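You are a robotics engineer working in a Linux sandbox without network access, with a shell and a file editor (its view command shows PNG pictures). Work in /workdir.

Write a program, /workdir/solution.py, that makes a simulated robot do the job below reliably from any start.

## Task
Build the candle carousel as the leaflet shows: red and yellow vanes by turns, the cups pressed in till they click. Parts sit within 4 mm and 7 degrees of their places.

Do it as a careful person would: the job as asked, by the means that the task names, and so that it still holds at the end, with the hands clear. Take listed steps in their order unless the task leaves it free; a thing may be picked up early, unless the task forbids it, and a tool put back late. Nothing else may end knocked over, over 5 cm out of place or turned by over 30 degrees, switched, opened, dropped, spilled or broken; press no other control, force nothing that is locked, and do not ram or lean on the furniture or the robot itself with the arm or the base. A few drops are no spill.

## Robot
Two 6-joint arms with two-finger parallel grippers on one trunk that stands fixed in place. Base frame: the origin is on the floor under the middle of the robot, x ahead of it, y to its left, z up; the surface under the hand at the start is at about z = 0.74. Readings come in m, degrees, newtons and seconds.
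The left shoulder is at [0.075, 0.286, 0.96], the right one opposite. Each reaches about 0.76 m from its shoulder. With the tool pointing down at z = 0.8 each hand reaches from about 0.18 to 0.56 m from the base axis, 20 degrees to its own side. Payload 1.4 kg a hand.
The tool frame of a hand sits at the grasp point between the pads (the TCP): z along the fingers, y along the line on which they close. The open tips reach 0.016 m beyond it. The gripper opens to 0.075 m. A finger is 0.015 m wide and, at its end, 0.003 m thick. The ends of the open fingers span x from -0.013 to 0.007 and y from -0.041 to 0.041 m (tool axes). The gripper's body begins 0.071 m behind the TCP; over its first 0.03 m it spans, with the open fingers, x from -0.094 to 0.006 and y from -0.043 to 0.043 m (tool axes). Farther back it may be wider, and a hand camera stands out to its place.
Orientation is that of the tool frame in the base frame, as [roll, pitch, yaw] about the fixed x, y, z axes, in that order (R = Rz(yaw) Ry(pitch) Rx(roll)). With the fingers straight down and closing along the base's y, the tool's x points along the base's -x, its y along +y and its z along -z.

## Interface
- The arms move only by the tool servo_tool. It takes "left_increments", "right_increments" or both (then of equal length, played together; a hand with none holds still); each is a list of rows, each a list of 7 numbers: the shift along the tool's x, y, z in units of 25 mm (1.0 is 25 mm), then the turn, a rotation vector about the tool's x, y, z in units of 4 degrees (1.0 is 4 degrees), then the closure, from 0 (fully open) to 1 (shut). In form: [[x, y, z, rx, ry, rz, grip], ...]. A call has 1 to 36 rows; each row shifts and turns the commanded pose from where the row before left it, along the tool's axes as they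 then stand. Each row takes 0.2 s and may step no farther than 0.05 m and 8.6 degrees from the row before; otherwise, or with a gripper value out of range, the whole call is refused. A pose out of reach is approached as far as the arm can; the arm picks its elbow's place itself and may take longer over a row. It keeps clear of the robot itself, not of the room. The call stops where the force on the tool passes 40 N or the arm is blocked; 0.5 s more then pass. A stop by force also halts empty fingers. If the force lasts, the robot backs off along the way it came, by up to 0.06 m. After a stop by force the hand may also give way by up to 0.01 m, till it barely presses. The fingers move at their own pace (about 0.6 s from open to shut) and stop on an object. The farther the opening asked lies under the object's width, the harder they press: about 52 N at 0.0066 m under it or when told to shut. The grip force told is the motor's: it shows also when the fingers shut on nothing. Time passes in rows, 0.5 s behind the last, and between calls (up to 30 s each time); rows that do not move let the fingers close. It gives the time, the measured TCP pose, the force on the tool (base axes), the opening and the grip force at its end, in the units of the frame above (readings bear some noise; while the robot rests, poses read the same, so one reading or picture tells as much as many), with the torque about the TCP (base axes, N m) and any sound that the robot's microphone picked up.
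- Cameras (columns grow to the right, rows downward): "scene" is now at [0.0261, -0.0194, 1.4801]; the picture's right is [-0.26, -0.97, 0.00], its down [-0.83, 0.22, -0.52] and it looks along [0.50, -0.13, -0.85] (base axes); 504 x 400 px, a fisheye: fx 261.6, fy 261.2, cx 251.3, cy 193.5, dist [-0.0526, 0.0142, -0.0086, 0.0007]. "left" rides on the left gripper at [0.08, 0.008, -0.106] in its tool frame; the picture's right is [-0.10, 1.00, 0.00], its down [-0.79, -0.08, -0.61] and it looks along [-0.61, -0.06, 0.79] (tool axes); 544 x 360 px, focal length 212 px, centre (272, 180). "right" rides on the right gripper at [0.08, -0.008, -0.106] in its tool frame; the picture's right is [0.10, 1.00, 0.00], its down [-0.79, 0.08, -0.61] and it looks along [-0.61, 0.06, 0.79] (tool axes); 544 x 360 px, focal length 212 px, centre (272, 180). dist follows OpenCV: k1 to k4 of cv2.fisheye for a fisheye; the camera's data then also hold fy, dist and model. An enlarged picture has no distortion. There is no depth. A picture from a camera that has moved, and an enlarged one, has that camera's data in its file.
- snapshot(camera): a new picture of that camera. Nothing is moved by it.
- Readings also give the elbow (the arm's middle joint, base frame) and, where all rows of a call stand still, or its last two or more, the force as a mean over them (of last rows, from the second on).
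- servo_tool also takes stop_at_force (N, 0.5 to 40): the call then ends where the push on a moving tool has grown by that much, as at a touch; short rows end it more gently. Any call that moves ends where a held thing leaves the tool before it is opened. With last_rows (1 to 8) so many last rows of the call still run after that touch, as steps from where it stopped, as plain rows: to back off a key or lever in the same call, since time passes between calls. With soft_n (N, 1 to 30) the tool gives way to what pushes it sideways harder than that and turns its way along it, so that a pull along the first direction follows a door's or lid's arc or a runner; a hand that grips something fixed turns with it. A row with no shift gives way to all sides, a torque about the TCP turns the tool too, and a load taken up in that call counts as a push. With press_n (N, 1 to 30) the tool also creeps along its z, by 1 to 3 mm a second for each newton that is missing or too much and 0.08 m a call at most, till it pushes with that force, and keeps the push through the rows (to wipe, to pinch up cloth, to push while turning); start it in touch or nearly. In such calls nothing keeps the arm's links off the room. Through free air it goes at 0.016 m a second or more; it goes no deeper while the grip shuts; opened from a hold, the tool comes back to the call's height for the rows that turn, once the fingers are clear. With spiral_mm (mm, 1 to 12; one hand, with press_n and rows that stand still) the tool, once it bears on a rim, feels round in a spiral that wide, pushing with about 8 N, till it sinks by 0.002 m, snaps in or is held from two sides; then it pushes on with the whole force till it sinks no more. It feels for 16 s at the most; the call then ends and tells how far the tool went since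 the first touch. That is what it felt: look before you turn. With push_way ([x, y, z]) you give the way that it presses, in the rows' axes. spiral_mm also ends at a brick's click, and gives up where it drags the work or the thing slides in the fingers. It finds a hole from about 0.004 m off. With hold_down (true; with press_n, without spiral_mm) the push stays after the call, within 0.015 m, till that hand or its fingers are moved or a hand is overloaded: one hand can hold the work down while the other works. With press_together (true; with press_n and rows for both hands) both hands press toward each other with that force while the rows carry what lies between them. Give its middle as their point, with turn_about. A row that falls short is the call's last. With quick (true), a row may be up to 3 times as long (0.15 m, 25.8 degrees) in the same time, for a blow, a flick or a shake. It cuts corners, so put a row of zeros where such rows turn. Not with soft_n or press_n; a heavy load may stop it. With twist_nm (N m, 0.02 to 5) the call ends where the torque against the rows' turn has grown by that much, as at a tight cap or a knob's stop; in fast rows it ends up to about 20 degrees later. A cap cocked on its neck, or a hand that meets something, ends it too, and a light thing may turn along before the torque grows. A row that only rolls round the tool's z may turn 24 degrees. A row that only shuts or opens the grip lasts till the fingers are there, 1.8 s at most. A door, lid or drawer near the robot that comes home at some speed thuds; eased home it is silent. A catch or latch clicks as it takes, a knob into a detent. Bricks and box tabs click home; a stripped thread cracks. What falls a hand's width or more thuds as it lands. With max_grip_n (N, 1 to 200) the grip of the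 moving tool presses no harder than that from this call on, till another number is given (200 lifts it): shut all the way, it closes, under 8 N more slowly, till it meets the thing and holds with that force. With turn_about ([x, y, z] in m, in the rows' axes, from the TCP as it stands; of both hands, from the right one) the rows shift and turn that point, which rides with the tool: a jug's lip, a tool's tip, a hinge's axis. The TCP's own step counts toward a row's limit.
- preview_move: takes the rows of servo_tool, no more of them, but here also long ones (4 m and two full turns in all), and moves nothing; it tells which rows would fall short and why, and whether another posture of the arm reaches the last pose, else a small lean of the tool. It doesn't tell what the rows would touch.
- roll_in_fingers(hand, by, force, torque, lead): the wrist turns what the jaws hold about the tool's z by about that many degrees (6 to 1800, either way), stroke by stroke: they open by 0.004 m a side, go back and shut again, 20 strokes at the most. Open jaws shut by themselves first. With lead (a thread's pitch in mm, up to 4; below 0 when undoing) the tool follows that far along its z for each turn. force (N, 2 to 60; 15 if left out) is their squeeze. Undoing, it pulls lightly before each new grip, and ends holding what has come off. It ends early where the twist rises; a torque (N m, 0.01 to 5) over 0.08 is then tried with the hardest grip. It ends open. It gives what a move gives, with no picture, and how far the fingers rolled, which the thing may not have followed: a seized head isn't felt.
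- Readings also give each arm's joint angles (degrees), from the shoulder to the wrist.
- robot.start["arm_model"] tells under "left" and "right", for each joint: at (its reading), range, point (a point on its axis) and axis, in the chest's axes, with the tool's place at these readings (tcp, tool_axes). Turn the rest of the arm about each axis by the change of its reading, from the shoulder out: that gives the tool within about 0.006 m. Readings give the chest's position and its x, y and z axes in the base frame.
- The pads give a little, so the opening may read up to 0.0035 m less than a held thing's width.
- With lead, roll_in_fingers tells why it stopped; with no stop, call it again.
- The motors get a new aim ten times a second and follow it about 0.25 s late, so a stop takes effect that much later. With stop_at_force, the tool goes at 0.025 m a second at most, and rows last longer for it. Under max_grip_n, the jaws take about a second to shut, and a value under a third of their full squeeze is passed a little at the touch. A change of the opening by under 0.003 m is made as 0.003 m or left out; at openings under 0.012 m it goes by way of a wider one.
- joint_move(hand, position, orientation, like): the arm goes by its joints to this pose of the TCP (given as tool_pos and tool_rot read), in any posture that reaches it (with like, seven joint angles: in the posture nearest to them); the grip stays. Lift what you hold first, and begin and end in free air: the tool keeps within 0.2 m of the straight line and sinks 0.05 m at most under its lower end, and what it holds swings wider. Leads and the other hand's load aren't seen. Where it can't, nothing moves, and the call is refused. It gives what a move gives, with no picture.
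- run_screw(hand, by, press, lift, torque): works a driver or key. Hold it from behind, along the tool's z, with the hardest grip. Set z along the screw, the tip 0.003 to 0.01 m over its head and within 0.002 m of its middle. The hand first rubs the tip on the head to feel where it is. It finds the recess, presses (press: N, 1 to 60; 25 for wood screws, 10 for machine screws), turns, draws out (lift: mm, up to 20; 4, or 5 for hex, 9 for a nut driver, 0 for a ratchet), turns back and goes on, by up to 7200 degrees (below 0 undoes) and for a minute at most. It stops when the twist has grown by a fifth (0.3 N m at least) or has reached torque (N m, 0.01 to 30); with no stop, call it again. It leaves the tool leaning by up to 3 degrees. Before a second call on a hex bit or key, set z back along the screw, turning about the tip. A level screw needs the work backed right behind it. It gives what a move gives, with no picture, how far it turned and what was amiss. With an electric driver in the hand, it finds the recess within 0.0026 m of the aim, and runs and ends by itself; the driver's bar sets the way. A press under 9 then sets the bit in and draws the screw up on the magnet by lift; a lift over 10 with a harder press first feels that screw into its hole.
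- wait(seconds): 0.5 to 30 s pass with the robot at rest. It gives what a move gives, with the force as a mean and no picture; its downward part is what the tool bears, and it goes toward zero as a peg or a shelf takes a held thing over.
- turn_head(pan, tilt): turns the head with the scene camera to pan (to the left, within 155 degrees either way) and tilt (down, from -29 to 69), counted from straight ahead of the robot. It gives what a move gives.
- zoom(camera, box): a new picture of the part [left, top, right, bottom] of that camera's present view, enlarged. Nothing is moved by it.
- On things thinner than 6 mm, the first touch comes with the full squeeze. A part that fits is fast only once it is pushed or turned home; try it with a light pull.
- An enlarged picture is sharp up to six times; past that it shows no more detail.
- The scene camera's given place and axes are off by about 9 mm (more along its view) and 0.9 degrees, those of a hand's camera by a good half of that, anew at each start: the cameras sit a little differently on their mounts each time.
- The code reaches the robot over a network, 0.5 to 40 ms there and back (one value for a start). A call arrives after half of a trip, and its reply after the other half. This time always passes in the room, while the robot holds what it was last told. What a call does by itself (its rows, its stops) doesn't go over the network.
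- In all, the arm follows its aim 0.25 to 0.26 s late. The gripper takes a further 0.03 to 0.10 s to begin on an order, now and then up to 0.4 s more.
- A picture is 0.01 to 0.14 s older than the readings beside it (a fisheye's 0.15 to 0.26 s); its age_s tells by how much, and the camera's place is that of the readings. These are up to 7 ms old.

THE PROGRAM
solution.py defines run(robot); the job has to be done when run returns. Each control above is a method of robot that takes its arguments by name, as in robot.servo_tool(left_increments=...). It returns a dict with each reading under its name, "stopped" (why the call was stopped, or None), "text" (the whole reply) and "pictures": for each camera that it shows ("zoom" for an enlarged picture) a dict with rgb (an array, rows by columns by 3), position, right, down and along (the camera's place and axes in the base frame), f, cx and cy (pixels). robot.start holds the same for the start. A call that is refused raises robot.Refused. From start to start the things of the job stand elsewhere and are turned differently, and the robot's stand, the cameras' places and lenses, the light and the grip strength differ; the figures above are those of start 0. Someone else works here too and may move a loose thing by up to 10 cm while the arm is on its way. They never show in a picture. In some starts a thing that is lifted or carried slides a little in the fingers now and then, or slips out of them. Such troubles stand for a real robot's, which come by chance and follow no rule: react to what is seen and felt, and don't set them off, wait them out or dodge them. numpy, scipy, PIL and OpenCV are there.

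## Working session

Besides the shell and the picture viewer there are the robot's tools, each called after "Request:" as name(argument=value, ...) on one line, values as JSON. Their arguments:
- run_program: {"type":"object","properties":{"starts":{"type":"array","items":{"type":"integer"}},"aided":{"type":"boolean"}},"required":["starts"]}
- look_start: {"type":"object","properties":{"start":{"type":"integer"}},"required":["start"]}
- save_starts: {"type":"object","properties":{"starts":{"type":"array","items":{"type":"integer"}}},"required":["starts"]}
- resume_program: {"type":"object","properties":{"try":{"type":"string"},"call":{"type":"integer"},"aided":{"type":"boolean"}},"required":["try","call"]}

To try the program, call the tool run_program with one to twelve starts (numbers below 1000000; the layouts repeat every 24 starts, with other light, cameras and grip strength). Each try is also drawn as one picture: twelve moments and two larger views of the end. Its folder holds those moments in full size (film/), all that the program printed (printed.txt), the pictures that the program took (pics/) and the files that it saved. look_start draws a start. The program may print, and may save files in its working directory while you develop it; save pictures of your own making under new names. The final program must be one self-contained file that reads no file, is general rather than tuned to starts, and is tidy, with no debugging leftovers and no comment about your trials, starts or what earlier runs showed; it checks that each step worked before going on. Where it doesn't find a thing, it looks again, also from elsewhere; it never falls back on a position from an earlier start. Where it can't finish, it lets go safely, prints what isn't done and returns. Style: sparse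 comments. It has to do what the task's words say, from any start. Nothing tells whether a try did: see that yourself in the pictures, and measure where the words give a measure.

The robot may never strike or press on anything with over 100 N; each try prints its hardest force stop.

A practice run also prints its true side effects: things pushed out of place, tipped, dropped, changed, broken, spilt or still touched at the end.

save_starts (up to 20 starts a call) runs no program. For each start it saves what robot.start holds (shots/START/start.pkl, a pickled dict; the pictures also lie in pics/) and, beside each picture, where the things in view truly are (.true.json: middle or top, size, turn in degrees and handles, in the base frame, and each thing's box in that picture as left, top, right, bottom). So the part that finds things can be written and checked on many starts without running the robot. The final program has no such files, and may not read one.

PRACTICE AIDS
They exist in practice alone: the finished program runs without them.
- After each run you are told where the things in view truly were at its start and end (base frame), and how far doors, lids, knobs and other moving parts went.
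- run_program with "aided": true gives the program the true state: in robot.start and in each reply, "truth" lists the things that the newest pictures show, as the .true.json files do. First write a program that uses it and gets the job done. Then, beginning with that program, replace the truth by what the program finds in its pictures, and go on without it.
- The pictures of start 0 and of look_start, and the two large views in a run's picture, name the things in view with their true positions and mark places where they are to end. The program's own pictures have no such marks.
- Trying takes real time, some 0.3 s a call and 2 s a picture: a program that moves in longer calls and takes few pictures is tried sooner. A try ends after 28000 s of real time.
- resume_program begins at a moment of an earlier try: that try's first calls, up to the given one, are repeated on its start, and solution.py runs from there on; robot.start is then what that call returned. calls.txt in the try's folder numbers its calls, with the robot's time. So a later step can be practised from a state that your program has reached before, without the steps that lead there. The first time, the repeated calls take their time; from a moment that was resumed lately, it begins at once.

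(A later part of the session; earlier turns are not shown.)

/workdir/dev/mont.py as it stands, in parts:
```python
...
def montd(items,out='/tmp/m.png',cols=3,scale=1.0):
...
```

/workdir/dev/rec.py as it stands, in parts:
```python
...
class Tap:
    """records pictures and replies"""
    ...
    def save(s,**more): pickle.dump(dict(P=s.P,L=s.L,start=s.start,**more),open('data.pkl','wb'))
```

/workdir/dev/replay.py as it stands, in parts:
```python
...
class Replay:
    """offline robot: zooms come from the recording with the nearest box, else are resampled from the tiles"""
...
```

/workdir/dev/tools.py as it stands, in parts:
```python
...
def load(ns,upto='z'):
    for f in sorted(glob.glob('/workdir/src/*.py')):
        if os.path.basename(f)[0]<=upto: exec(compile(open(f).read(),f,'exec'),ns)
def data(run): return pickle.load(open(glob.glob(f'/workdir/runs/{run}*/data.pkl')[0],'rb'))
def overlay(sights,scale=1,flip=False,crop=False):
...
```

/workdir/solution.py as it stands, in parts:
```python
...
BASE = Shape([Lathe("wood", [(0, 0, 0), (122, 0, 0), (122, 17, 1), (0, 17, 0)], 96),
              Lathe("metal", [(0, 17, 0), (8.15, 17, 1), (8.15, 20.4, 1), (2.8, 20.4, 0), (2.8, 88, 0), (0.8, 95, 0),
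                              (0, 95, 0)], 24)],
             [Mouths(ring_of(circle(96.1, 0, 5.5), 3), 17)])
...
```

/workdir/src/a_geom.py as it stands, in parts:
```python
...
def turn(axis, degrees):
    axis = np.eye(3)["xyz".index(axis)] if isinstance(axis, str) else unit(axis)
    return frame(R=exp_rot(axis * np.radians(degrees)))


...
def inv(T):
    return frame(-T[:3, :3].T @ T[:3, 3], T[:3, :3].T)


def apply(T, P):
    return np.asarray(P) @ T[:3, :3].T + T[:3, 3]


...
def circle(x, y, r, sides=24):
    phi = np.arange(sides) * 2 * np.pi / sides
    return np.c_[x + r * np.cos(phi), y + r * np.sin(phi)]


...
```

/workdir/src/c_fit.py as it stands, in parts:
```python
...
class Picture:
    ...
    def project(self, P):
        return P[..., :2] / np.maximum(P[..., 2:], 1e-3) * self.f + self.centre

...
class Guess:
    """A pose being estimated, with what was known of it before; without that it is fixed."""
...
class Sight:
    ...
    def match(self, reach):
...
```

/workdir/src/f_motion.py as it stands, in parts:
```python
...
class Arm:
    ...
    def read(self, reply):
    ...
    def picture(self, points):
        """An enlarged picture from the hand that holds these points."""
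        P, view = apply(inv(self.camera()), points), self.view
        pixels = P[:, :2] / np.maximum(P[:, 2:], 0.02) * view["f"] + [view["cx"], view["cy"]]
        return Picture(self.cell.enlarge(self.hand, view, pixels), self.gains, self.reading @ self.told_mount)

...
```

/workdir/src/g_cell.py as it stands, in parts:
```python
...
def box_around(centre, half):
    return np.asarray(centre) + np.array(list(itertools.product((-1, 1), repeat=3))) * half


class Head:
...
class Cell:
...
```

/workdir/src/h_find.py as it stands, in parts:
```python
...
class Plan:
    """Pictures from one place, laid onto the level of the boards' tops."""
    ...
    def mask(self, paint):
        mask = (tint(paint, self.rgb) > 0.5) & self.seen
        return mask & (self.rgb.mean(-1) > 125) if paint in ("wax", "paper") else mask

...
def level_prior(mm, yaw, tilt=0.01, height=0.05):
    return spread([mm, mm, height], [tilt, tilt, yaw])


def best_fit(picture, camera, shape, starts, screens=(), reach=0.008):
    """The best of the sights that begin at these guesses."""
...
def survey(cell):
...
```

```bash
cd /workdir && cat src/f_motion.py src/g_cell.py
```

```text
# ---------------------------------------------------------------- moving an arm

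class Trouble(Exception):
    """A step didn't work; the message says which."""


def between(A, B, t):
    return nudge(A, gap(B, A) * t)


def leaning(yaw, lean, roll=0.0):
    """The tool pointing down, leant toward `yaw` with its camera beneath, then rolled about the fingers."""
    return turn("z", yaw) @ turn("y", -lean) @ frame(R=np.diag([-1.0, 1, -1])) @ turn("z", roll)


class Arm:
    SWEEP = np.radians([0.55, 0.55, 0.45, 0.28, 0.2, 0.13])
    SWIVEL_PLAY = 0.14

    def __init__(self, cell, hand):
        self.cell, self.hand, self.side = cell, hand, 1 if hand == "left" else -1
        start = cell.reply
        self.model = ArmModel(start["arm_model"][hand], frame(start["chest position"], np.array(start["chest axes"]).T))
        self.model.limits[0] = sorted(self.side * np.array([-80, 100]))
        self.aim = self.reading = tool_reading(start, hand)
        self.q = self.model.angles(self.reading)
        self.opening = self.asked = FULL_OPENING
        self.view = start["pictures"][hand]
        self.mount = self.told_mount = inv(self.reading) @ camera_pose(self.view)
        self.gains = np.ones(3)
        self.load = self.hold = None
        self.random = np.random.default_rng(0)

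    def read(self, reply):
        self.reading = tool_reading(reply, self.hand)
        self.opening, self.squeeze = reply[self.hand + "_opening"], reply[self.hand + "_grip_force"]
        self.force = np.array(reply[self.hand + "_contact_force"])
        q = self.model.angles(self.reading)
        if np.isfinite(q).all():
            q[0] = np.clip(self.q[0], q[0] - self.SWIVEL_PLAY, q[0] + self.SWIVEL_PLAY)
            self.q = q
        if self.load:
            self.load.pose = self.pose() @ self.hold

    def pose(self):
        return self.model.true_pose(self.q)

    def camera(self):
        return self.pose() @ self.mount

    def balls(self, q, opening, load=None):
        """Centres and radii of the balls that fill the arm, and those of a load given as (shape, hold)."""
        frames = self.model.frames(q)
        hand = hand_balls(opening, self.hand)
        if load:
            skin = apply(load[1], load[0].skin(max(0.006, load[0].radius / 8)))
            hand = np.vstack([hand, np.c_[skin, np.zeros(len(skin))]])
        sets = [(frames[i], balls) for i, balls in LINK_BALLS.items()] + [(frames[-1], hand)]
        return np.concatenate([carry(T, b[:, :3]) for T, b in sets], -2), np.concatenate([b[:, 3] for _, b in sets])

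    def carried(self):
        return (self.load.shape, self.hold) if self.load else None

    def clearance(self, q, opening, load=None, skip=(), mate=True):
        centres, radii = self.balls(np.atleast_2d(q), opening, load)
        things = [t for t in self.cell.things if t is not self.load and t not in skip]
        least = clearance(centres, radii, things)
        trunk = np.hypot(centres[..., 0] + 0.02, centres[..., 1] * 0.7) - radii - 0.15
        least = np.minimum(least, trunk[:, len(LINK_BALLS[1]):].min(1))
        if mate:
            other = self.cell.other(self)
            least = np.minimum(least, ball_gaps(centres, radii, *other.balls(other.q, other.opening)) - 0.01)
        return least

    def sweep(self, step):
        return np.linalg.norm(step * self.SWEEP, axis=-1)

    def rows(self, poses):
        rows = []
        for T in poses:
            step = inv(self.aim) @ T
            rows.append([*(step[:3, 3] / 0.025), *(np.degrees(log_rot(step[:3, :3])) / 4), 1 - self.asked / FULL_OPENING])
            self.aim = T
        return np.array(rows).tolist()

    def play(self, poses, **options):
        """Sends poses as the motors read them; tells why the arm stopped short, if it did."""
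        for i in range(0, len(poses), 36):
            reply = self.cell.call("servo_tool", **{self.hand + "_increments": self.rows(poses[i:i + 36])}, **options)
            if reply["stopped"]:
                self.aim = self.reading
                return reply["stopped"]
        return None

    def plan(self, goal, margin, skip=()):
        opening, load = max(self.opening, self.asked * (not self.load)), self.carried()

        def room(q):
            return self.clearance(q, opening, load, skip)

        ends = np.array([self.q, goal])
        at_ends = room(ends)

        def clear_between(a, b):
            q = np.linspace(a, b, int(self.sweep(b - a) / 0.012) + 2)
            need = (at_ends - 0.002 + 0.12 * self.sweep(q[:, None] - ends)).min(1)
            return bool((room(q) >= np.minimum(need, margin)).all())

        if clear_between(*ends):
            return ends
        for count in (30, 120):
            t = np.clip(self.random.uniform(-0.4, 1.4, (8 * count, 1)), 0, 1)
            nodes = ends[0] * (1 - t) + ends[1] * t
            nodes += (self.random.normal(size=nodes.shape) * [14, 16, 16, 22, 20, 20] + [0, -14, 0, 0, 0, 0]) \
                * self.random.uniform(0.2, 1.6, t.shape)
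            nodes = nodes[self.model.room(nodes) > 4][:3 * count]
            way = route(*ends, nodes[room(nodes) > margin + 0.005][:count], clear_between, self.sweep)
            if way is not None:
                return way
        return None

    def travel(self, goal, margin=0.022, skip=()):
        """Goes to the joint angles along a way that is clear."""
        way = self.plan(goal, margin, skip)
        if way is None:
            way = self.plan(goal, margin / 2, skip)
        if way is None:
            raise Trouble(f"no clear way for the {self.hand} arm")
        poses = []
        for a, b in zip(way, way[1:]):
            dense = np.linspace(a, b, 200)
            T = self.model.pose(dense)
            shifts = np.linalg.norm(np.diff(T[:, :3, 3], axis=0), axis=1)
            turned = np.linalg.norm(np.diff(T[:, :3, :3], axis=0), axis=(1, 2)) / np.sqrt(2)
            done = np.concatenate([[0], np.cumsum(np.maximum(shifts / 0.042, np.degrees(turned) / 7.6))])
            marks = np.linspace(0, done[-1], int(done[-1]) + 2)[1:]
            poses += list(self.model.pose(a + np.interp(marks, done, np.linspace(0, 1, 200))[:, None] * (b - a)))
            poses.append(poses[-1])
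        lead = gap(poses[0], self.aim)
        if np.linalg.norm(lead[:3]) > 0.048 or np.linalg.norm(lead[3:]) > np.radians(8.4):
            poses = self.line(poses[0], 0.03) + poses[1:]
        if self.play(poses[:-1]):
            raise Trouble(f"the {self.hand} arm was stopped on its way")

    def line(self, T, pace):
        step = gap(T, self.aim)
        n = int(max(np.linalg.norm(step[:3]) / pace, np.linalg.norm(step[3:]) / min(4 * pace, 0.13))) + 1
        return [nudge(self.aim, step * (i + 1) / n) for i in range(n)]

    def toward(self, T, pace=0.012, share=1.0, **options):
        """One straight move by what is left to the true pose T."""
        left = share * gap(T, self.pose())
        R = self.reading[:3, :3] @ self.pose()[:3, :3].T
        return self.play(self.line(nudge(self.aim, np.concatenate([R @ left[:3], R @ left[3:]])), pace), **options)

    def picture(self, points):
        """An enlarged picture from the hand that holds these points."""
        P, view = apply(inv(self.camera()), points), self.view
        pixels = P[:, :2] / np.maximum(P[:, 2:], 0.02) * view["f"] + [view["cx"], view["cy"]]
        return Picture(self.cell.enlarge(self.hand, view, pixels), self.gains, self.reading @ self.told_mount)

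    def screens(self):
        """What this arm hides from a camera."""
        centres, radii = self.balls(self.q, self.opening)
        big = radii > 0.0075
        return [Thing("fingers", fingers(self.opening, True), self.pose()),
                Thing("arm", Balls(centres[big], radii[big]), np.eye(4))]

    def set_opening(self, opening, **options):
        self.asked = float(np.clip(opening, 0, FULL_OPENING))
        self.play([self.aim], **options)


def ball_gaps(centres, radii, others, other_radii):
    near = np.linalg.norm(others - np.clip(others, centres.min((0, 1)), centres.max((0, 1))), axis=1) < other_radii + 0.1
    least = np.full(len(centres), FAR + 0.01)
    if near.any():
        others, other_radii = others[near], other_radii[near]
        i, j = np.nonzero(((centres > others.min(0) - 0.15) & (centres < others.max(0) + 0.15)).all(-1))
        if len(i):
            np.minimum.at(least, i, (cdist(centres[i, j], others) - other_radii).min(1) - radii[j])
    return least


# ---------------------------------------------------------------- the robot and its head

def box_around(centre, half):
    return np.asarray(centre) + np.array(list(itertools.product((-1, 1), repeat=3))) * half


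class Head:
    def __init__(self, cell):
        self.cell, self.gains = cell, np.ones(3)
        cell.call("turn_head", pan=0, tilt=56)
        self.view = cell.robot.snapshot(camera="scene")["pictures"]["scene"]
        self.pose = camera_pose(self.view)

    def camera(self):
        return self.pose

    def picture(self, points):
        """An enlarged picture from the head that holds these points."""
        P, view = apply(inv(self.pose), points), self.view
        off = np.hypot(P[:, 0], P[:, 1]) + 1e-9
        theta = np.arctan2(off, P[:, 2])
        bent = theta * (1 + sum(k * theta ** (2 * i + 2) for i, k in enumerate(view["dist"])))
        pixels = P[:, :2] * (bent / off)[:, None] * [view["f"], view["fy"]] + [view["cx"], view["cy"]]
        return Picture(self.cell.enlarge("scene", view, pixels), self.gains, camera_pose(view))


class Cell:
    def __init__(self, robot):
        self.robot, self.reply, self.things = robot, robot.start, []
        self.arms = [Arm(self, hand) for hand in HANDS]
        self.head = self.base = None

    def call(self, control, **arguments):
        self.reply = getattr(self.robot, control)(**arguments)
        for arm in self.arms:
            arm.read(self.reply)
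        return self.reply

    def enlarge(self, camera, view, pixels):
        size = np.array(view["rgb"].shape[1::-1], float)
        lo, hi = np.clip(pixels.min(0), 0, size), np.clip(pixels.max(0), 0, size)
        shape = np.ones(2) if camera == "scene" else size / size[0]
        half = shape * min(max(((hi - lo) / shape).max(), size[0] / 6), (size / shape).min()) / 2
        middle = np.clip((lo + hi) / 2, half, size - half)
        box = np.clip([middle - half, middle + half], 0, size).ravel().tolist()
        return self.robot.zoom(camera=camera, box=box)["pictures"]["zoom"]

    def other(self, arm):
        return self.arms[arm is self.arms[0]]

    def named(self, name, state=None):
        return [t for t in self.things if t.name.endswith(name) and state in (None, t.state)]

    def park(self, arm):
        q = np.array([62.0 * arm.side, -12, 0, -20, 0, 0])
        if arm.sweep(q - arm.q) > 0.03:
            arm.travel(q)

    def screens(self, eye, point, radius, but=()):
        """The things and arms that may hide something within `radius` of the point."""
        ray, reach = unit(point - eye), np.linalg.norm(point - eye)
        found = []
        for t in self.things + [s for arm in self.arms for s in arm.screens()]:
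            if t.name == "arm":
                found.append(t)
            elif t not in but and t.name != "leaflet":
                to = t.middle() - eye
                if np.linalg.norm(to - ray * np.clip(to @ ray, 0, reach)) < radius + t.shape.radius:
                    found.append(t)
        return found
```

```bash
cd /workdir && cat src/h_find.py; cat dev/tools.py dev/rec.py dev/replay.py dev/t_find.py dev/build.py
```

```text
# ---------------------------------------------------------------- finding things

class Plan:
    """Pictures from one place, laid onto the level of the boards' tops."""
    CELL, LEVEL, CORNER = 0.002, TABLE_Z + 0.02, np.array([0.18, -0.66])

    def __init__(self, pictures, camera):
        x, y = np.meshgrid(np.arange(360), np.arange(660), indexing="ij")
        self.points = np.dstack([np.dstack([x, y]) * self.CELL + self.CORNER, np.full(x.shape, self.LEVEL)])
        self.rgb, best = np.zeros(x.shape + (3,), np.float32), np.zeros(x.shape)
        for picture in pictures:
            P = apply(inv(camera @ picture.turned), self.points)
            u = picture.project(P)
            inside = np.minimum(u, picture.size - 1 - u).min(-1) * (P[..., 2] > 0)
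            self.rgb[inside > best] = picture.sample(u)[inside > best]
            best = np.maximum(best, inside)
        self.seen, self.eye = best > 0, camera[:3, 3]

    def mask(self, paint):
        mask = (tint(paint, self.rgb) > 0.5) & self.seen
        return mask & (self.rgb.mean(-1) > 125) if paint in ("wax", "paper") else mask

    def cover(self, thing, pad=0.006):
        """Where the thing shows in the plan."""
        mask = np.zeros(self.seen.shape, np.uint8)
        for solid in thing.shape.solids:
            P = apply(thing.pose, solid.vertices)
            P = P[P[:, 2] < self.eye[2] - 0.02]
            if len(P):
                P = self.eye + (P - self.eye) * (self.LEVEL - self.eye[2]) / (P[:, 2:] - self.eye[2])
                cv2.fillConvexPoly(mask, cv2.convexHull(np.int32((P[:, :2] - self.CORNER) / self.CELL)[:, ::-1].copy()), 1)
        return cv2.dilate(mask, np.ones((2 * int(pad / self.CELL) + 1,) * 2, np.uint8)) > 0

    def match(self, mask, outline, yaws):
        """The pose on the table at which an outline best fits the mask."""
        small = cv2.resize(np.float32(mask), None, fx=0.5, fy=0.5, interpolation=cv2.INTER_AREA)
        half, best = int(np.linalg.norm(outline, axis=1).max() / self.CELL / 2) + 5, (-np.inf,)
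        for yaw in yaws:
            inside = np.zeros((2 * half + 1,) * 2, np.uint8)
            corners = outline @ turn("z", yaw)[:2, :2].T / self.CELL / 2 + half
            cv2.fillConvexPoly(inside, np.int32(np.round(corners))[:, ::-1].copy(), 1)
            band = cv2.dilate(inside, np.ones((7, 7), np.uint8)) - inside
            fit = cv2.filter2D(small, -1, np.float32(inside / inside.sum() - 0.6 * band / band.sum()))
            i, j = np.unravel_index(fit.argmax(), fit.shape)
            best = max(best, (fit[i, j], i, j, yaw))
        return frame([*self.points[2 * best[1], 2 * best[2], :2], TABLE_Z]) @ turn("z", best[3])

    def patches(self, mask, area):
        """Middle and long direction of each patch of at least that many mm2, the largest first."""
        mask = cv2.morphologyEx(np.uint8(mask), cv2.MORPH_OPEN, np.ones((2, 2), np.uint8))
        mask = cv2.morphologyEx(mask, cv2.MORPH_CLOSE, np.ones((5, 5), np.uint8))
        count, labels, stats, _ = cv2.connectedComponentsWithStats(mask)
        found = []
        for i in 1 + np.argsort(-stats[1:, 4]):
            if stats[i, 4] * (self.CELL / MM) ** 2 >= area:
                P = self.points[labels == i]
                found.append((P.mean(0), heading(np.linalg.eigh(np.cov(P[:, :2].T))[1][:, 1])))
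        return found


def on_ray(eye, point, z):
    return eye + (point - eye) * (z - eye[2]) / (point[2] - eye[2])


def level_prior(mm, yaw, tilt=0.01, height=0.05):
    return spread([mm, mm, height], [tilt, tilt, yaw])


def best_fit(picture, camera, shape, starts, screens=(), reach=0.008):
    """The best of the sights that begin at these guesses."""
    sights = [Sight(picture, camera, shape, guess, screens, 110) for guess in starts]
    scale = picture.f / np.linalg.norm(apply(starts[0].pose, shape.centre) - camera.pose[:3, 3])
    for s in sights:
        snap_to(s, int(np.clip(reach * scale, 4, 80)), s.body, level=s.body.known[2, 2] > 0.1 / MM ** 2)
        adjust([s], (int(np.clip(0.004 * scale, 5, 14)),))
    sights = sorted(sights, key=lambda s: -s.gain)[:4]
    for s in sights:
        s.count = 220
        adjust([s], (int(np.clip(0.003 * scale, 5, 10)), 5, 4))
    return max(sights, key=lambda s: s.gain)


def find_scenery(cell, pictures):
    """Sets the colours right and finds the base, the boards and the leaflet; they also show how the head sits."""
    head = cell.head

    def balance(gains):
        head.gains = head.gains * gains
        for p in pictures:
            p.rgb *= np.float32(gains)
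        return Plan(pictures, head.pose)

    plan = Plan(pictures, head.pose)
    plan = balance(TABLE_RGB / np.median(plan.rgb[50:300, 60:600].reshape(-1, 3), 0))
    pose = plan.match(plan.mask("wood"), circle(0, 0, 0.122), [0])
    plan = balance(WOOD_RGB / np.median(plan.rgb[np.linalg.norm(plan.points - pose[:3, 3], axis=2) < 0.1], 0))
    wood, camera = plan.mask("wood"), Guess(head.pose, spread([6, 6, 9], 0.7))
    sights, found = [], []
    for shape, holes in [(BASE, None)] + BOARDS:
        if holes:
            pose = plan.match(wood, shape.solids[0].polygon, range(-90, 90, 3))
        starts = [Guess(pose @ turn("z", yaw), level_prior(10, 12, 0.7, 5)) for yaw in ((0, 180) if holes else range(0, 120, 15))]
        picture = min(pictures, key=lambda p: np.linalg.norm(apply(inv(head.pose @ p.turned), pose[:3, 3])[:2]))
        rough = best_fit(picture, Guess(head.pose), shape, starts)
        if rough.score > 0.45:
            pose = frame([*rough.body.pose[:2, 3], TABLE_Z]) @ turn("z", heading(rough.body.pose[:, 0]))
            sights.append(Sight(picture, camera, shape, Guess(pose, level_prior(10, 3)), count=400))
            found.append(Thing("board" if holes else "base", shape, pose, "scenery"))
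            found[-1].holes = holes
            wood &= ~plan.cover(found[-1])
        elif not holes:
            raise Trouble("the base isn't in view")
    adjust(sights, (6, 4, 4))
    head.pose, cell.base = camera.pose, found[0]
    for thing, sight in zip(found, sights):
        thing.pose = sight.body.pose
    cell.things += found + find_leaflet(Plan(pictures, head.pose))


def find_leaflet(plan):
    paper = plan.mask("paper") & (plan.points[..., 0] > 0.55) & (np.abs(plan.points[..., 1]) < 0.6)
    count, labels, stats, _ = cv2.connectedComponentsWithStats(np.uint8(paper))
    if count < 2 or stats[1:, 4].max() < 2000:
        return []
    paper = cv2.morphologyEx(np.uint8(labels == 1 + stats[1:, 4].argmax()), cv2.MORPH_CLOSE, np.ones((9, 9), np.uint8))
    columns = np.nonzero(paper.any(0))[0]
    front = np.array([on_ray(plan.eye, p, TABLE_Z) for p in plan.points[paper.argmax(0)[columns], columns]])
    lines = [(p, unit(q - p)) for p, q in itertools.combinations(front[::8], 2)]
    on = max((np.abs(cross(front - p, way)[:, 2]) < 0.004 for p, way in lines), key=np.sum)
    a, b = front[on][[0, -1]]
    return [Thing("leaflet", LEAFLET, frame((a + b) / 2) @ turn("z", heading(b - a) - 90), "scenery", 0.002)]


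def ground(cell, P):
    """How far these points are from the table and what lies flat on it."""
    supports = [t for t in cell.things if t.name in ("base", "board") or t.name == "turntable" and t.state == "set"]
    return np.min([P[..., 2] - TABLE_Z] + [t.shape.distance(apply(inv(t.pose), P)) for t in supports], 0)


def lay(cell, shape, pose, eye):
    """The pose moved along the line of sight until the shape rests on something."""
    skin = apply(pose, shape.skin(0.004))
    ray = unit(skin.mean(0) - eye)
    t = (TABLE_Z + 0.045 - skin[:, 2].min()) / ray[2]
    for _ in range(8):
        t += ground(cell, skin + t * ray).min()
    return shift(*(t * ray)) @ pose


def guesses(cell, kind, eye, spot, direction):
    """The ways in which a thing of that kind could lie, with its patch of colour at the spot."""
    found = []
    for holder in cell.named("board"):
        for hole in holder.holes.get(kind.family, ()):
            seen = on_ray(eye, apply(holder.pose @ hole, kind.spot), spot[2])
            if np.linalg.norm(seen - spot) < 0.025:
                found.append(Guess(holder.pose @ hole, spread(1.5, 2.5)))
                found[-1].holder = holder
    for tilt in kind.rests:
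        upright = tilt in (0, 180) and kind.family != "vane"
        if kind.family == "vane":
            yaws = (direction, direction + 180)
        elif upright:
            yaws = np.arange(0, kind.period or 1, 15)
        else:
            yaws = (direction + 90, direction - 90) if kind.family == "candle" else range(0, 360, 40)
        for yaw in yaws:
            pose = frame(spot) @ turn("z", yaw) @ turn("x", tilt) @ frame(-kind.spot)
            found.append(Guess(lay(cell, kind.shape, pose, eye), level_prior(20, 15, 0.5, 2) if upright else spread([25, 25, 8], 18)))
    return found


def outline_points(centre, radius):
    return box_around(centre, 0.75 * radius + 0.012)


def identify(cell, viewer, kind, spot, direction, pictures):
    """The thing of that kind that best explains the picture at the spot, and how well."""
    camera = Guess(viewer.camera())
    eye = camera.pose[:3, 3]
    starts = guesses(cell, kind, eye, spot, direction)
    region = outline_points(np.mean([apply(g.pose, kind.shape.centre) for g in starts[:2]], 0), kind.shape.radius)
    picture = next((p for p in pictures if p.holds(p.project(apply(inv(camera.pose @ p.turned), region))).all()), None)
    if picture is None:
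        picture = viewer.picture(region)
        pictures.append(picture)
    sight = best_fit(picture, camera, kind.shape, starts, cell.screens(eye, spot, kind.shape.radius + 0.02))
    thing = Thing(kind.name, kind.shape, sight.body.pose)
    thing.holder = getattr(sight.body, "holder", None)
    if not thing.holder:
        thing.pose = lay(cell, kind.shape, thing.pose, eye)
    thing.sight = sight
    return thing, sight.score


def search(cell, viewer, plan):
    """Looks for the parts whose places aren't known."""
    pictures = []
    table = (np.abs(plan.points[..., 1]) < 0.63) & (plan.points[..., 0] < 0.86)
    for name in ("turntable", "red vane", "pumpkin", "yellow vane", "candle", "cup", "hub"):
        kind = KINDS[name]
        missing = kind.count - len(cell.named(name))
        if not missing:
            continue
        mask = plan.mask(kind.paint) & table
        for thing in cell.things:
            if thing.name == "leaflet" or thing.kind and thing.kind.paint in RIVALS[kind.paint] or name == "hub":
                mask &= ~plan.cover(thing, 0.0 if thing.name == "leaflet" else 0.004)
        found = []
        for spot, direction in plan.patches(mask, kind.area)[:missing + 4]:
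            if sum(score > 0.62 for _, score in found) < missing:
                found.append(identify(cell, viewer, kind, spot, direction, pictures))
        for thing, score in sorted(found, key=lambda f: -f[1]):
            apart = all(np.linalg.norm(t.middle() - thing.middle()) > 0.018 for t in cell.named(name))
            if score > 0.45 and apart and len(cell.named(name)) < kind.count:
                cell.things.append(thing)


RIVALS = {"green": (), "red": ("red",), "orange": ("orange",), "yellow": ("yellow",), "wax": ("wax",), "wood": (),
          "brass": ("brass", "yellow", "orange", "green")}


def survey(cell):
    for arm in cell.arms:
        cell.park(arm)
    cell.head = head = cell.head or Head(cell)
    tiles = [head.picture(box_around([0.52, y, 0.76], [0.29, 0.24, 0])) for y in (0.4, 0, -0.4)]
    if not cell.base:
        find_scenery(cell, tiles)
    search(cell, head, Plan(tiles, head.pose))
import sys,pickle,glob,os
sys.path.insert(0,'/workdir/dev')
import numpy as np, cv2
from mont import montd
np.set_printoptions(precision=2,suppress=True,linewidth=170)
def load(ns,upto='z'):
    for f in sorted(glob.glob('/workdir/src/*.py')):
        if os.path.basename(f)[0]<=upto: exec(compile(open(f).read(),f,'exec'),ns)
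def data(run): return pickle.load(open(glob.glob(f'/workdir/runs/{run}*/data.pkl')[0],'rb'))
def overlay(sights,scale=1,flip=False,crop=False):
    im=np.clip(sights[0].picture.rgb,0,255).astype(np.uint8); im=cv2.resize(im,None,fx=scale,fy=scale,interpolation=cv2.INTER_CUBIC)
    for s in sights:
        s.match(4)
        if not len(s.points): continue
        s.pull(1.0)
        for u,q in zip(s.pixels,s.support):
            cv2.circle(im,tuple(np.round(((u+0.5)*scale-0.5)*16).astype(int).tolist()),14,(0,255,0) if q>0.3 else (0,80,255),-1,cv2.LINE_AA,4)
    if crop:
        u=np.vstack([s.pixels for s in sights if len(s.points)])*scale; a=np.maximum(u.min(0)-20,0).astype(int); b=(u.max(0)+20).astype(int); im=im[a[1]:b[1],a[0]:b[0]]
    return im[::-1,::-1].copy() if flip else im
def shapefit(ns,build,par,sig,sights,iters=4,reach=5,verbose=True):
    """joint fit of shape parameters (dict) and free poses"""
    bld=lambda p,key: build(p) if key is None else build(p,key)
    apply=ns['apply']; keys=[k for k in par if sig.get(k,sig['*'])>0]; p0=dict(par)
    free=list({id(g): g for s in sights for g in (s.camera, s.body) if g.known is not None}.values())
    slot={id(g):slice(6*i,6*i+6) for i,g in enumerate(free)}; n=6*len(free)
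    for it in range(iters):
        SH={key:(bld(par,key),[bld({**par,k:par[k]+1e-3},key) for k in keys]) for key in {getattr(s,'key',None) for s in sights}}
        H=np.zeros((n+len(keys),)*2); b=np.zeros(n+len(keys)); rs=[]
        for g in free:
            H[slot[id(g)],slot[id(g)]]+=g.known; b[slot[id(g)]]+=g.known@ns['gap'](g.prior,g.pose)
        for i,k in enumerate(keys):
            w=1/sig.get(k,sig['*'])**2; H[n+i,n+i]+=w; b[n+i]+=w*(p0[k]-par[k])
        for s in sights:
            sh,ds=SH[getattr(s,'key',None)]; s.shape=sh; s.match(reach)
            if not len(s.points): continue
            r,w,Jb,Jc=s.pull(max(1.2,reach*0.45)); J=np.zeros((len(r),len(b))); rs.append(s.score)
            for g,P in ((s.body,Jb),(s.camera,Jc)):
                if g.known is not None: J[:,slot[id(g)]]+=P
            for i,d in enumerate(ds):
                dP=np.zeros((len(r),3))
                for j in np.unique(s.solid):
                    m=s.solid==j; dv=(d.drawn[j].vertices-sh.drawn[j].vertices)[sh.drawn[j].edges[s.edge[m]]]
                    dP[m]=dv[:,0]*(1-s.along[m])+dv[:,1]*s.along[m]
                J[:,n+i]=((dP@s.body.pose[:3,:3].T)*Jb[:,:3]).sum(1)/1e-3
            w=w*4
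            H+=J.T@(J*w[:,None]); b+=J.T@(r*w)
        C=np.linalg.inv(H); st=C@b
        for g in free: g.pose=ns['nudge'](g.pose,st[slot[id(g)]])
        par={**par,**{k:par[k]+st[n+i] for i,k in enumerate(keys)}}
    for s in sights: s.shape=bld(par,getattr(s,'key',None))
    if verbose: print('score %.2f'%np.mean(rs),' '.join('%s=%.2f(%.2f)'%(k,par[k],C[n+i,n+i]**.5) for i,k in enumerate(keys)))
    return par
import pickle, time, os
class Tap:
    """records pictures and replies"""
    def __init__(s,robot): s.r=robot; s.start=robot.start; s.Refused=robot.Refused; s.P=[]; s.L=[]; s.truth=robot.start.get('truth'); s.last=robot.start; s.n=0
    def __getattr__(s,name):
        def f(**kw):
            r=getattr(s.r,name)(**kw); s.n+=1
            if r.get('truth'): s.truth=r['truth']
            if 'left_tool_pos' in r: s.last=r
            st={k:v for k,v in s.last.items() if k not in('pictures','arm_model','truth')}
            for c,p in (r.get('pictures') or {}).items(): s.P.append((kw.get('camera',c),p,st,r.get('truth')))
            s.L.append((name,kw,st,r.get('text')))
            return r
        return f
    def save(s,**more): pickle.dump(dict(P=s.P,L=s.L,start=s.start,**more),open('data.pkl','wb'))
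from tools import *
class Replay:
    """offline robot: zooms come from the recording with the nearest box, else are resampled from the tiles"""
    def __init__(s,d):
        s.start=d['start']; s.d=d; s.Z=[(np.array(l[1]['box']),p[1]) for l,p in zip([l for l in d['L'] if l[0]=='zoom'],[p for p in d['P'] if 'dist' not in p[1]]) if l[1]['camera']=='scene']
        s.state=[l[2] for l in d['L'] if l[0]=='turn_head'][0]; s.full=[p[1] for p in d['P'] if 'dist' in p[1]][0]; s.n=0
    def servo_tool(s,**k): return s.state
    def turn_head(s,**k): return s.state
    def snapshot(s,**k): return {'pictures':{'scene':s.full}}
    def zoom(s,camera,box):
        b=np.array(box); s.n+=1
        def cost(z):
            c=z[0]; m=(b[:2]+b[2:])/2; out=max(0,*(c[:2]-m+min(22,(b[2]-b[0])/2.5)),*(m-c[2:]+min(22,(b[2]-b[0])/2.5)))
            return out*10+abs((c[2]-c[0])-(b[2]-b[0]))*.5+.1*np.abs(c-b).max()
        return {'pictures':{'zoom':min(s.Z,key=cost)[1]}}
def truths(d): return list({(t['name'],tuple(t['centre'])):t for p in d['P'] for t in p[3] or []}.values())
from replay import *
import time
load(globals(),'h')
ims=[]
for run in sys.argv[1:]:
    d=data(run); R=Replay(d); c=Cell(R); t0=time.time(); survey(c); T=truths(d); o=''
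    b=[t for t in T if 'base' in t['name']][0]; off=c.base.middle()-b['centre']; off[2]=0
    for t in c.things:
        if not t.kind: continue
        cand=[x for x in T if x['name'].split()[-1]==t.kind.family]; x=min(cand,key=lambda x:np.linalg.norm(t.middle()-off-x['centre']),default=None)
        e=np.linalg.norm(t.middle()-off-x['centre'])*1000 if x else 999; tilt=angle(t.pose[:3,2],UP)
        o+=' %s%s:%.2f/%s'%(t.name[:3],'H' if t.holder else '',t.sight.score,'%.0f'%e+('' if abs(tilt-x['tilt'])<7 else '!%d~%d'%(tilt,x['tilt'])) if e<50 else '?%d'%tilt)
        if t.sight.score<.6 or 6<e<50 or (e<50 and abs(tilt-x['tilt'])>=7): ims.append((run[-2:]+t.name,cv2.resize(overlay([t.sight],scale=2,crop=True),(200,200))))
    print(run,'%.0fs'%(time.time()-t0),R.n,len(c.things),o)
if ims: montd(ims[:32],cols=8)
import sys,glob
s=''.join(open(f).read() for f in sorted(glob.glob('/workdir/src/*.py')))
for f in sys.argv[1:]: s+='\n\n'+open(f).read()
open('/workdir/solution.py','w').write(s); compile(s,'solution.py','exec'); print(s.count('\n'),'lines')
```

```bash
cd /workdir && cat solution.py | tail -30; cat dev/mont.py dev/calib.py dev/fit_finger.py; ls runs shots 2>/dev/null | head -60
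```

```text
def box_around(centre, half):
    return np.asarray(centre) + np.array(list(itertools.product((-1, 1), repeat=3))) * half


import pickle, time, os
class Tap:
    """records pictures and replies"""
    def __init__(s,robot): s.r=robot; s.start=robot.start; s.Refused=robot.Refused; s.P=[]; s.L=[]; s.truth=robot.start.get('truth'); s.last=robot.start; s.n=0
    def __getattr__(s,name):
        def f(**kw):
            r=getattr(s.r,name)(**kw); s.n+=1
            if r.get('truth'): s.truth=r['truth']
            if 'left_tool_pos' in r: s.last=r
            st={k:v for k,v in s.last.items() if k not in('pictures','arm_model','truth')}
            for c,p in (r.get('pictures') or {}).items(): s.P.append((kw.get('camera',c),p,st,r.get('truth')))
            s.L.append((name,kw,st,r.get('text')))
            return r
        return f
    def save(s,**more): pickle.dump(dict(P=s.P,L=s.L,start=s.start,**more),open('data.pkl','wb'))


def run(robot):
    robot=Tap(robot); c=Cell(robot)
    try: print(os.listdir('/workdir'))
    except Exception as e: print(e)
    for a in c.arms: c.park(a)
    c.face_table()
    for y in (0.4,0,-0.4): c.scene_picture(box_around([.52,y,.76],[.29,.24,0]))
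    robot.save()
import sys
from PIL import Image, ImageDraw
def mont(files,out,cols=3,scale=1.0):
    ims=[Image.open(f).convert('RGB') for f in files]
    ims=[i.resize((int(i.width*scale),int(i.height*scale)),Image.LANCZOS) for i in ims]
    w=max(i.width for i in ims);h=max(i.height for i in ims)
    rows=(len(ims)+cols-1)//cols
    M=Image.new('RGB',(w*cols,h*rows))
    for k,(i,f) in enumerate(zip(ims,files)):
        ImageDraw.Draw(i).text((2,2),f.split('/')[-1][:-4],fill=(0,255,255))
        M.paste(i,((k%cols)*w,(k//cols)*h))
    M.save(out)
if __name__=='__main__':
    mont(sys.argv[3:],'/tmp/m.png',int(sys.argv[1]),float(sys.argv[2]))
def montd(items,out='/tmp/m.png',cols=3,scale=1.0):
    ims=[Image.fromarray(a) for n,a in items]
    ims=[i.resize((int(i.width*scale),int(i.height*scale)),Image.LANCZOS) for i in ims]
    w=max(i.width for i in ims);h=max(i.height for i in ims)
    rows=(len(ims)+cols-1)//cols
    M=Image.new('RGB',(w*cols,h*rows))
    for k,(i,(n,a)) in enumerate(zip(ims,items)):
        ImageDraw.Draw(i).text((2,2),str(n),fill=(0,255,255))
        M.paste(i,((k%cols)*w,(k//cols)*h))
    M.save(out)
from tools import *
load(globals(),'d')
def base_shape():
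    return Shape([Lathe('wood',[(0,0,0),(122,0,0),(122,17,1),(0,17,0)]),Lathe('metal',[(0,17,0),(8.15,17,1),(8.15,20.4,1),(2.8,20.4,0),(2.8,88,0),(.8,95,0),(0,95,0)],24)],[Mouths(ring_of(circle(96.1,0,5.5),3),17)])
def calibrated(st):
    C=pickle.load(open('/workdir/dev/campose.pkl','rb')); out={}
    for h in HANDS:
        S=[c for c in C if c[0]==st and c[1]==h and c[6]>0.7]; A=ArmModel(S[0][7][h],frame([0,0,.96]))
        A.doubt[12:15,12:15]=np.eye(3)*36
        for _,_,told,true,cov,state,sc,_ in S:
            T=tool_reading(state,h); A.mount=inv(T)@told; q=A.angles(T); g=A.expect(q,A.mount)
            e=gap(true,g.pose); Ki=np.linalg.inv(cov); g.covariance=np.linalg.inv(g.known+Ki); g.pose=nudge(g.pose,g.covariance@Ki@e)
            A.learn(q,A.mount,g)
            if __name__=='__main__' and h=='right': print(q,e[:3]*1000,np.degrees(e[3:]),np.abs(A.pose(q)-T).max(),np.abs(A.joints_for(A.true_pose(q))-q).max())
        out[h]=A
    return out
if __name__=='__main__':
    A=calibrated(0); print(A['left'].limits,A['left'].links,A['left'].tool,A['right'].errors)
from tools import *
load(globals())
from basic import pose
def build(p,op):
    sec=[(p['z1'],p['f1'],p['b1'],p['t1']),(p['z2'],p['f2'],p['b2'],p['t2']),(p['z3'],p['f3'],p['b3'],p['t3'])]
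    return Shape([Finger(sec,op/2+p['o']*MM,s) for s in (1,-1)])
par=dict(z1=-30,f1=7,b1=-48,t1=13,z2=-13,f2=6.5,b2=-31,t2=6.4,z3=16,f3=6,b3=-6,t3=2.1,o=0.4)
SS=[]
def own(c,state,h,g=None,reach=24):
    pic=Picture(c); T=frame(*pose(state,h)); g=g or Guess(inv(T)@pic.told,spread(4.5,0.4))
    s=Sight(pic,g,build(par,state[h+'_opening']),Guess(np.eye(4))); s.key=state[h+'_opening']; s.name=h; SS.append(s)
    if reach: snap_to(s,reach,g); adjust([s],(16,10,6,4))
    return g
for st in range(12):
    d=pickle.load(open(f'shots/{st}/start.pkl','rb'))
    for h in HANDS: own(d['pictures'][h],d,h)
d=data('010'); g=None
for n,cam,c,state,tr in d['D']:
    if n=='own': g=own(c,state,'right',g,0 if g else 50)
    elif n[0]=='r':
        pic=Picture(c); b=Guess(frame(*pose(state,'right')),spread(20,3)); s=Sight(pic,Guess(pic.told),build(par,0.075),b); s.key=0.075; s.name=n
        snap_to(s,50,b); adjust([s],(16,10,6,4)); SS.append(s)
print(np.array([s.score for s in SS]))
for r in (10,8,6,4,4): par=shapefit(globals(),build,par,{'*':4,'z3':0,'z1':0,'o':0.5},SS,reach=r)
E=np.array([gap(s.camera.pose,s.camera.prior) for s in SS[:24]]); print(E[:,:3].mean(0)*1000,E[:,:3].std(0)*1000,np.degrees(E[:,3:]).mean(0),np.degrees(E[:,3:]).std(0))
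print(SS[0].camera.prior,SS[1].camera.prior)
print(np.sqrt(np.diag(SS[0].camera.covariance))[:3]*1000)
montd([(s.name,overlay([s])) for s in [SS[i] for i in (25,27,29)]],cols=3)
runs:
002_start1
003_start0
004_start0
005_start0
006_start0
006_start1
006_start5
006_start9
007_start0
008_start0
009_start0
009_start3
009_start6
010_start3
011_start0
012_start10
012_start11
012_start2
012_start3
012_start4
012_start5
012_start6
012_start7
012_start8
012_start9

shots:
0
1
10
11
2
3
4
5
6
7
8
9
```

View /workdir/start0/pics/000_scene.png

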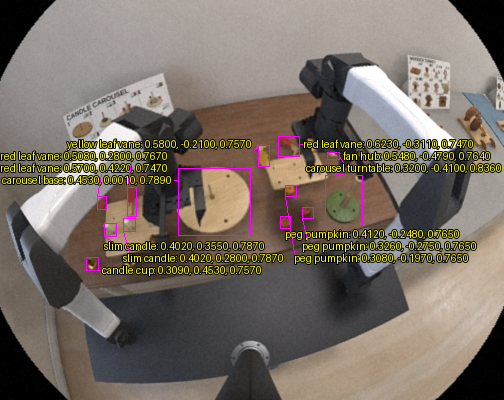

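```bash
cd /workdir/dev && cat > /tmp/a.py <<'E'
from replay import *
load(globals(),'h')
ims=[]
for run in ['012_start6','012_start2','012_start8']:
    d=data(run); R=Replay(d); c=Cell(R); c.head=head=Head(c)
    tiles = [head.picture(box_around([0.52, y, 0.76], [0.29, 0.24, 0])) for y in (0.4, 0, -0.4)]
    plan=Plan(tiles,head.pose); g=TABLE_RGB / np.median(plan.rgb[50:300, 60:600].reshape(-1, 3), 0); print(g)
    plan.rgb*=np.float32(g)
    ims.append((run,np.uint8(np.clip(plan.rgb,0,255))[::-1,::-1].copy())); ims.append(('m',np.uint8(np.dstack([plan.mask('wood')*255]*3))[::-1,::-1].copy()))
montd(ims,cols=2)
E
PYTHONPATH=. python3 /tmp/a.py
```

```text
Traceback (most recent call last):
  File "/tmp/a.py", line 1, in <module>
    from replay import *
  File "/workdir/dev/replay.py", line 1, in <module>
    from tools import *
  File "/workdir/dev/tools.py", line 3, in <module>
    import numpy as np, cv2
ModuleNotFoundError: No module named 'cv2'
```

View /tmp/m.png

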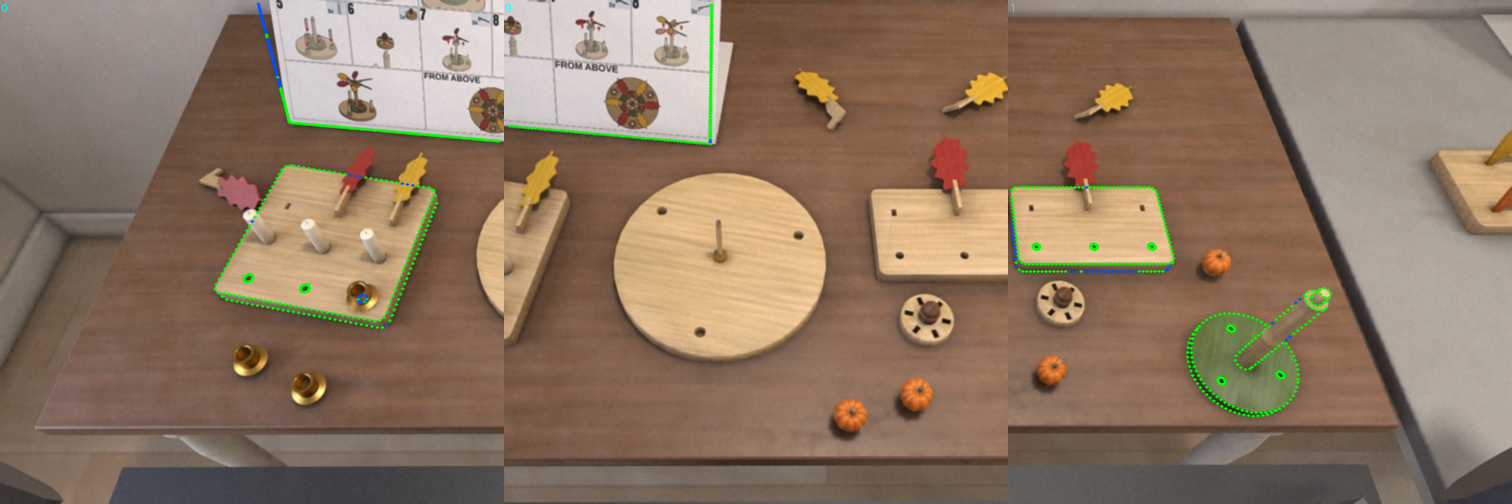

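```bash
cd /workdir/dev && echo $PYTHONPATH && cp /tmp/a.py a_.py && python3 a_.py
```

```text
[1.09 1.14 1.21]
[0.94 0.96 0.99]
[1.11 1.11 1.1 ]
```

View /tmp/m.png

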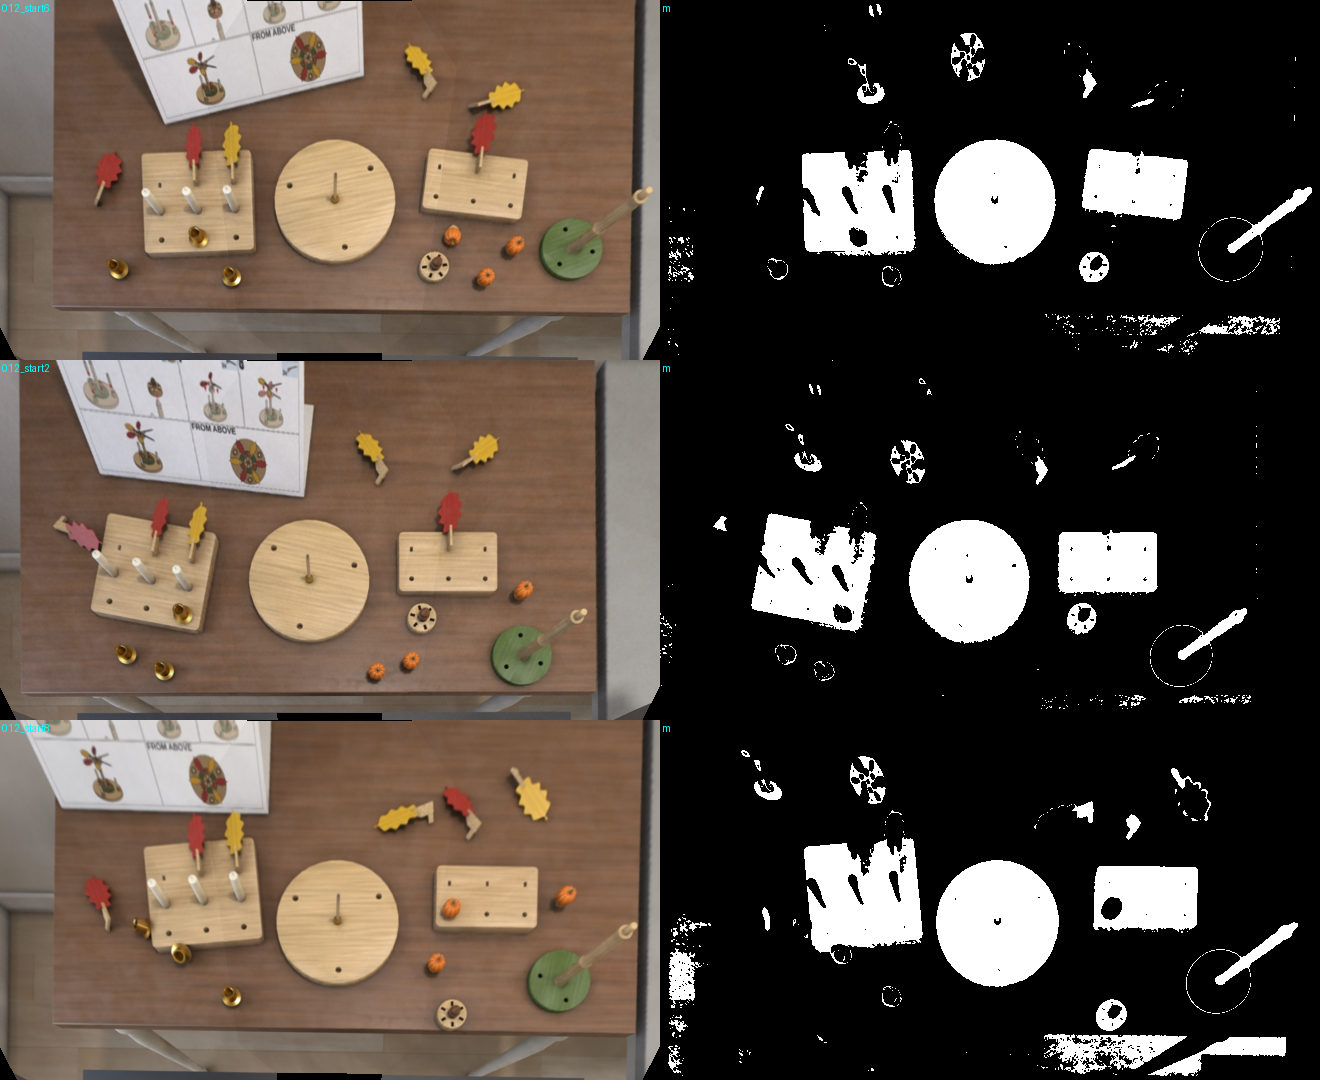

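```bash
cd /workdir/dev && cat > a_.py <<'E'
from replay import *
load(globals(),'h')
ims=[]
for run in ['012_start6']:
    d=data(run); R=Replay(d); c=Cell(R); c.head=head=Head(c)
    tiles = [head.picture(box_around([0.52, y, 0.76], [0.29, 0.24, 0])) for y in (0.4, 0, -0.4)]
    plan=Plan(tiles,head.pose); g=TABLE_RGB / np.median(plan.rgb[50:300, 60:600].reshape(-1, 3), 0); print(g)
    plan.rgb*=np.float32(g)
    pose = plan.match(plan.mask("wood"), circle(0, 0, 0.122), [0]); print(pose)
    print([np.linalg.norm(apply(inv(head.pose @ p.turned), pose[:3, 3])[:2]) for p in tiles])
    starts = [Guess(pose @ turn("z", yaw), level_prior(10, 12, 0.7, 5)) for yaw in range(0, 120, 15)]
    r=best_fit(tiles[1],Guess(head.pose),BASE,starts); print(r.score,r.body.pose)
    ims.append(('',overlay([r])))
montd(ims,cols=1)
E
python3 a_.py
```

```text
[1.09 1.14 1.21]
[[ 1.    0.    0.    0.5 ]
 [ 0.    1.    0.   -0.01]
 [ 0.    0.    1.    0.74]
 [ 0.    0.    0.    1.  ]]
[np.float64(0.03203627932554455), np.float64(0.03203627932554455), np.float64(0.0320452957675485)]
0.801216081246029 [[ 0.31 -0.95 -0.01  0.5 ]
 [ 0.95  0.31  0.   -0.01]
 [-0.   -0.01  1.    0.74]
 [ 0.    0.    0.    1.  ]]
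```

```bash
cd /workdir && python3 - <<'E'
import re
s=open('src/h_find.py').read()
s=s.replace("key=lambda p: np.linalg.norm(apply(inv(head.pose @ p.turned), pose[:3, 3])[:2]))","key=lambda p: np.linalg.norm(p.project(apply(inv(head.pose @ p.turned), pose[:3, 3])) - p.size / 2))")
open('src/h_find.py','w').write(s)
E
cat > dev/x_survey.py <<'E'
def run(robot):
    robot=Tap(robot); c=Cell(robot); t0=time.process_time()
    try: survey(c)
    finally: robot.save()
    print(len(c.things),'things %.1fs'%(time.process_time()-t0))
E
python3 dev/build.py dev/rec.py dev/x_survey.py; cd dev; python3 - <<'E'
from replay import *
d=data('012_start6')
for p in d['P']: print(p[0],{k:np.round(v,3) for k,v in p[1].items() if k not in('rgb','model')},p[1]['rgb'].shape)
E
```

```text
1375 lines
scene {'position': array([ 0.03, -0.  ,  1.48]), 'right': array([-0., -1.,  0.]), 'down': array([-0.83,  0.  , -0.56]), 'along': array([ 0.56, -0.  , -0.83]), 'f': np.float64(261.6), 'cx': np.float64(251.3), 'cy': np.float64(193.5), 'fy': np.float64(261.2), 'dist': array([-0.05,  0.01, -0.01,  0.  ]), 'age_s': np.float64(0.207)} (400, 504, 3)
scene {'position': array([ 0.03, -0.  ,  1.48]), 'right': array([-0., -1.,  0.]), 'down': array([-0.83,  0.  , -0.56]), 'along': array([ 0.56, -0.  , -0.83]), 'f': np.float64(658.3), 'cx': np.float64(603.9), 'cy': np.float64(210.0), 'age_s': np.float64(0.237)} (504, 504, 3)
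scene {'position': array([ 0.03, -0.  ,  1.48]), 'right': array([-0., -1.,  0.]), 'down': array([-0.83,  0.  , -0.56]), 'along': array([ 0.56, -0.  , -0.83]), 'f': np.float64(737.5), 'cx': np.float64(252.0), 'cy': np.float64(214.4), 'age_s': np.float64(0.22)} (504, 504, 3)
scene {'position': array([ 0.03, -0.  ,  1.48]), 'right': array([-0., -1.,  0.]), 'down': array([-0.83,  0.  , -0.56]), 'along': array([ 0.56, -0.  , -0.83]), 'f': np.float64(657.8), 'cx': np.float64(-99.8), 'cy': np.float64(210.0), 'age_s': np.float64(0.227)} (504, 504, 3)
```

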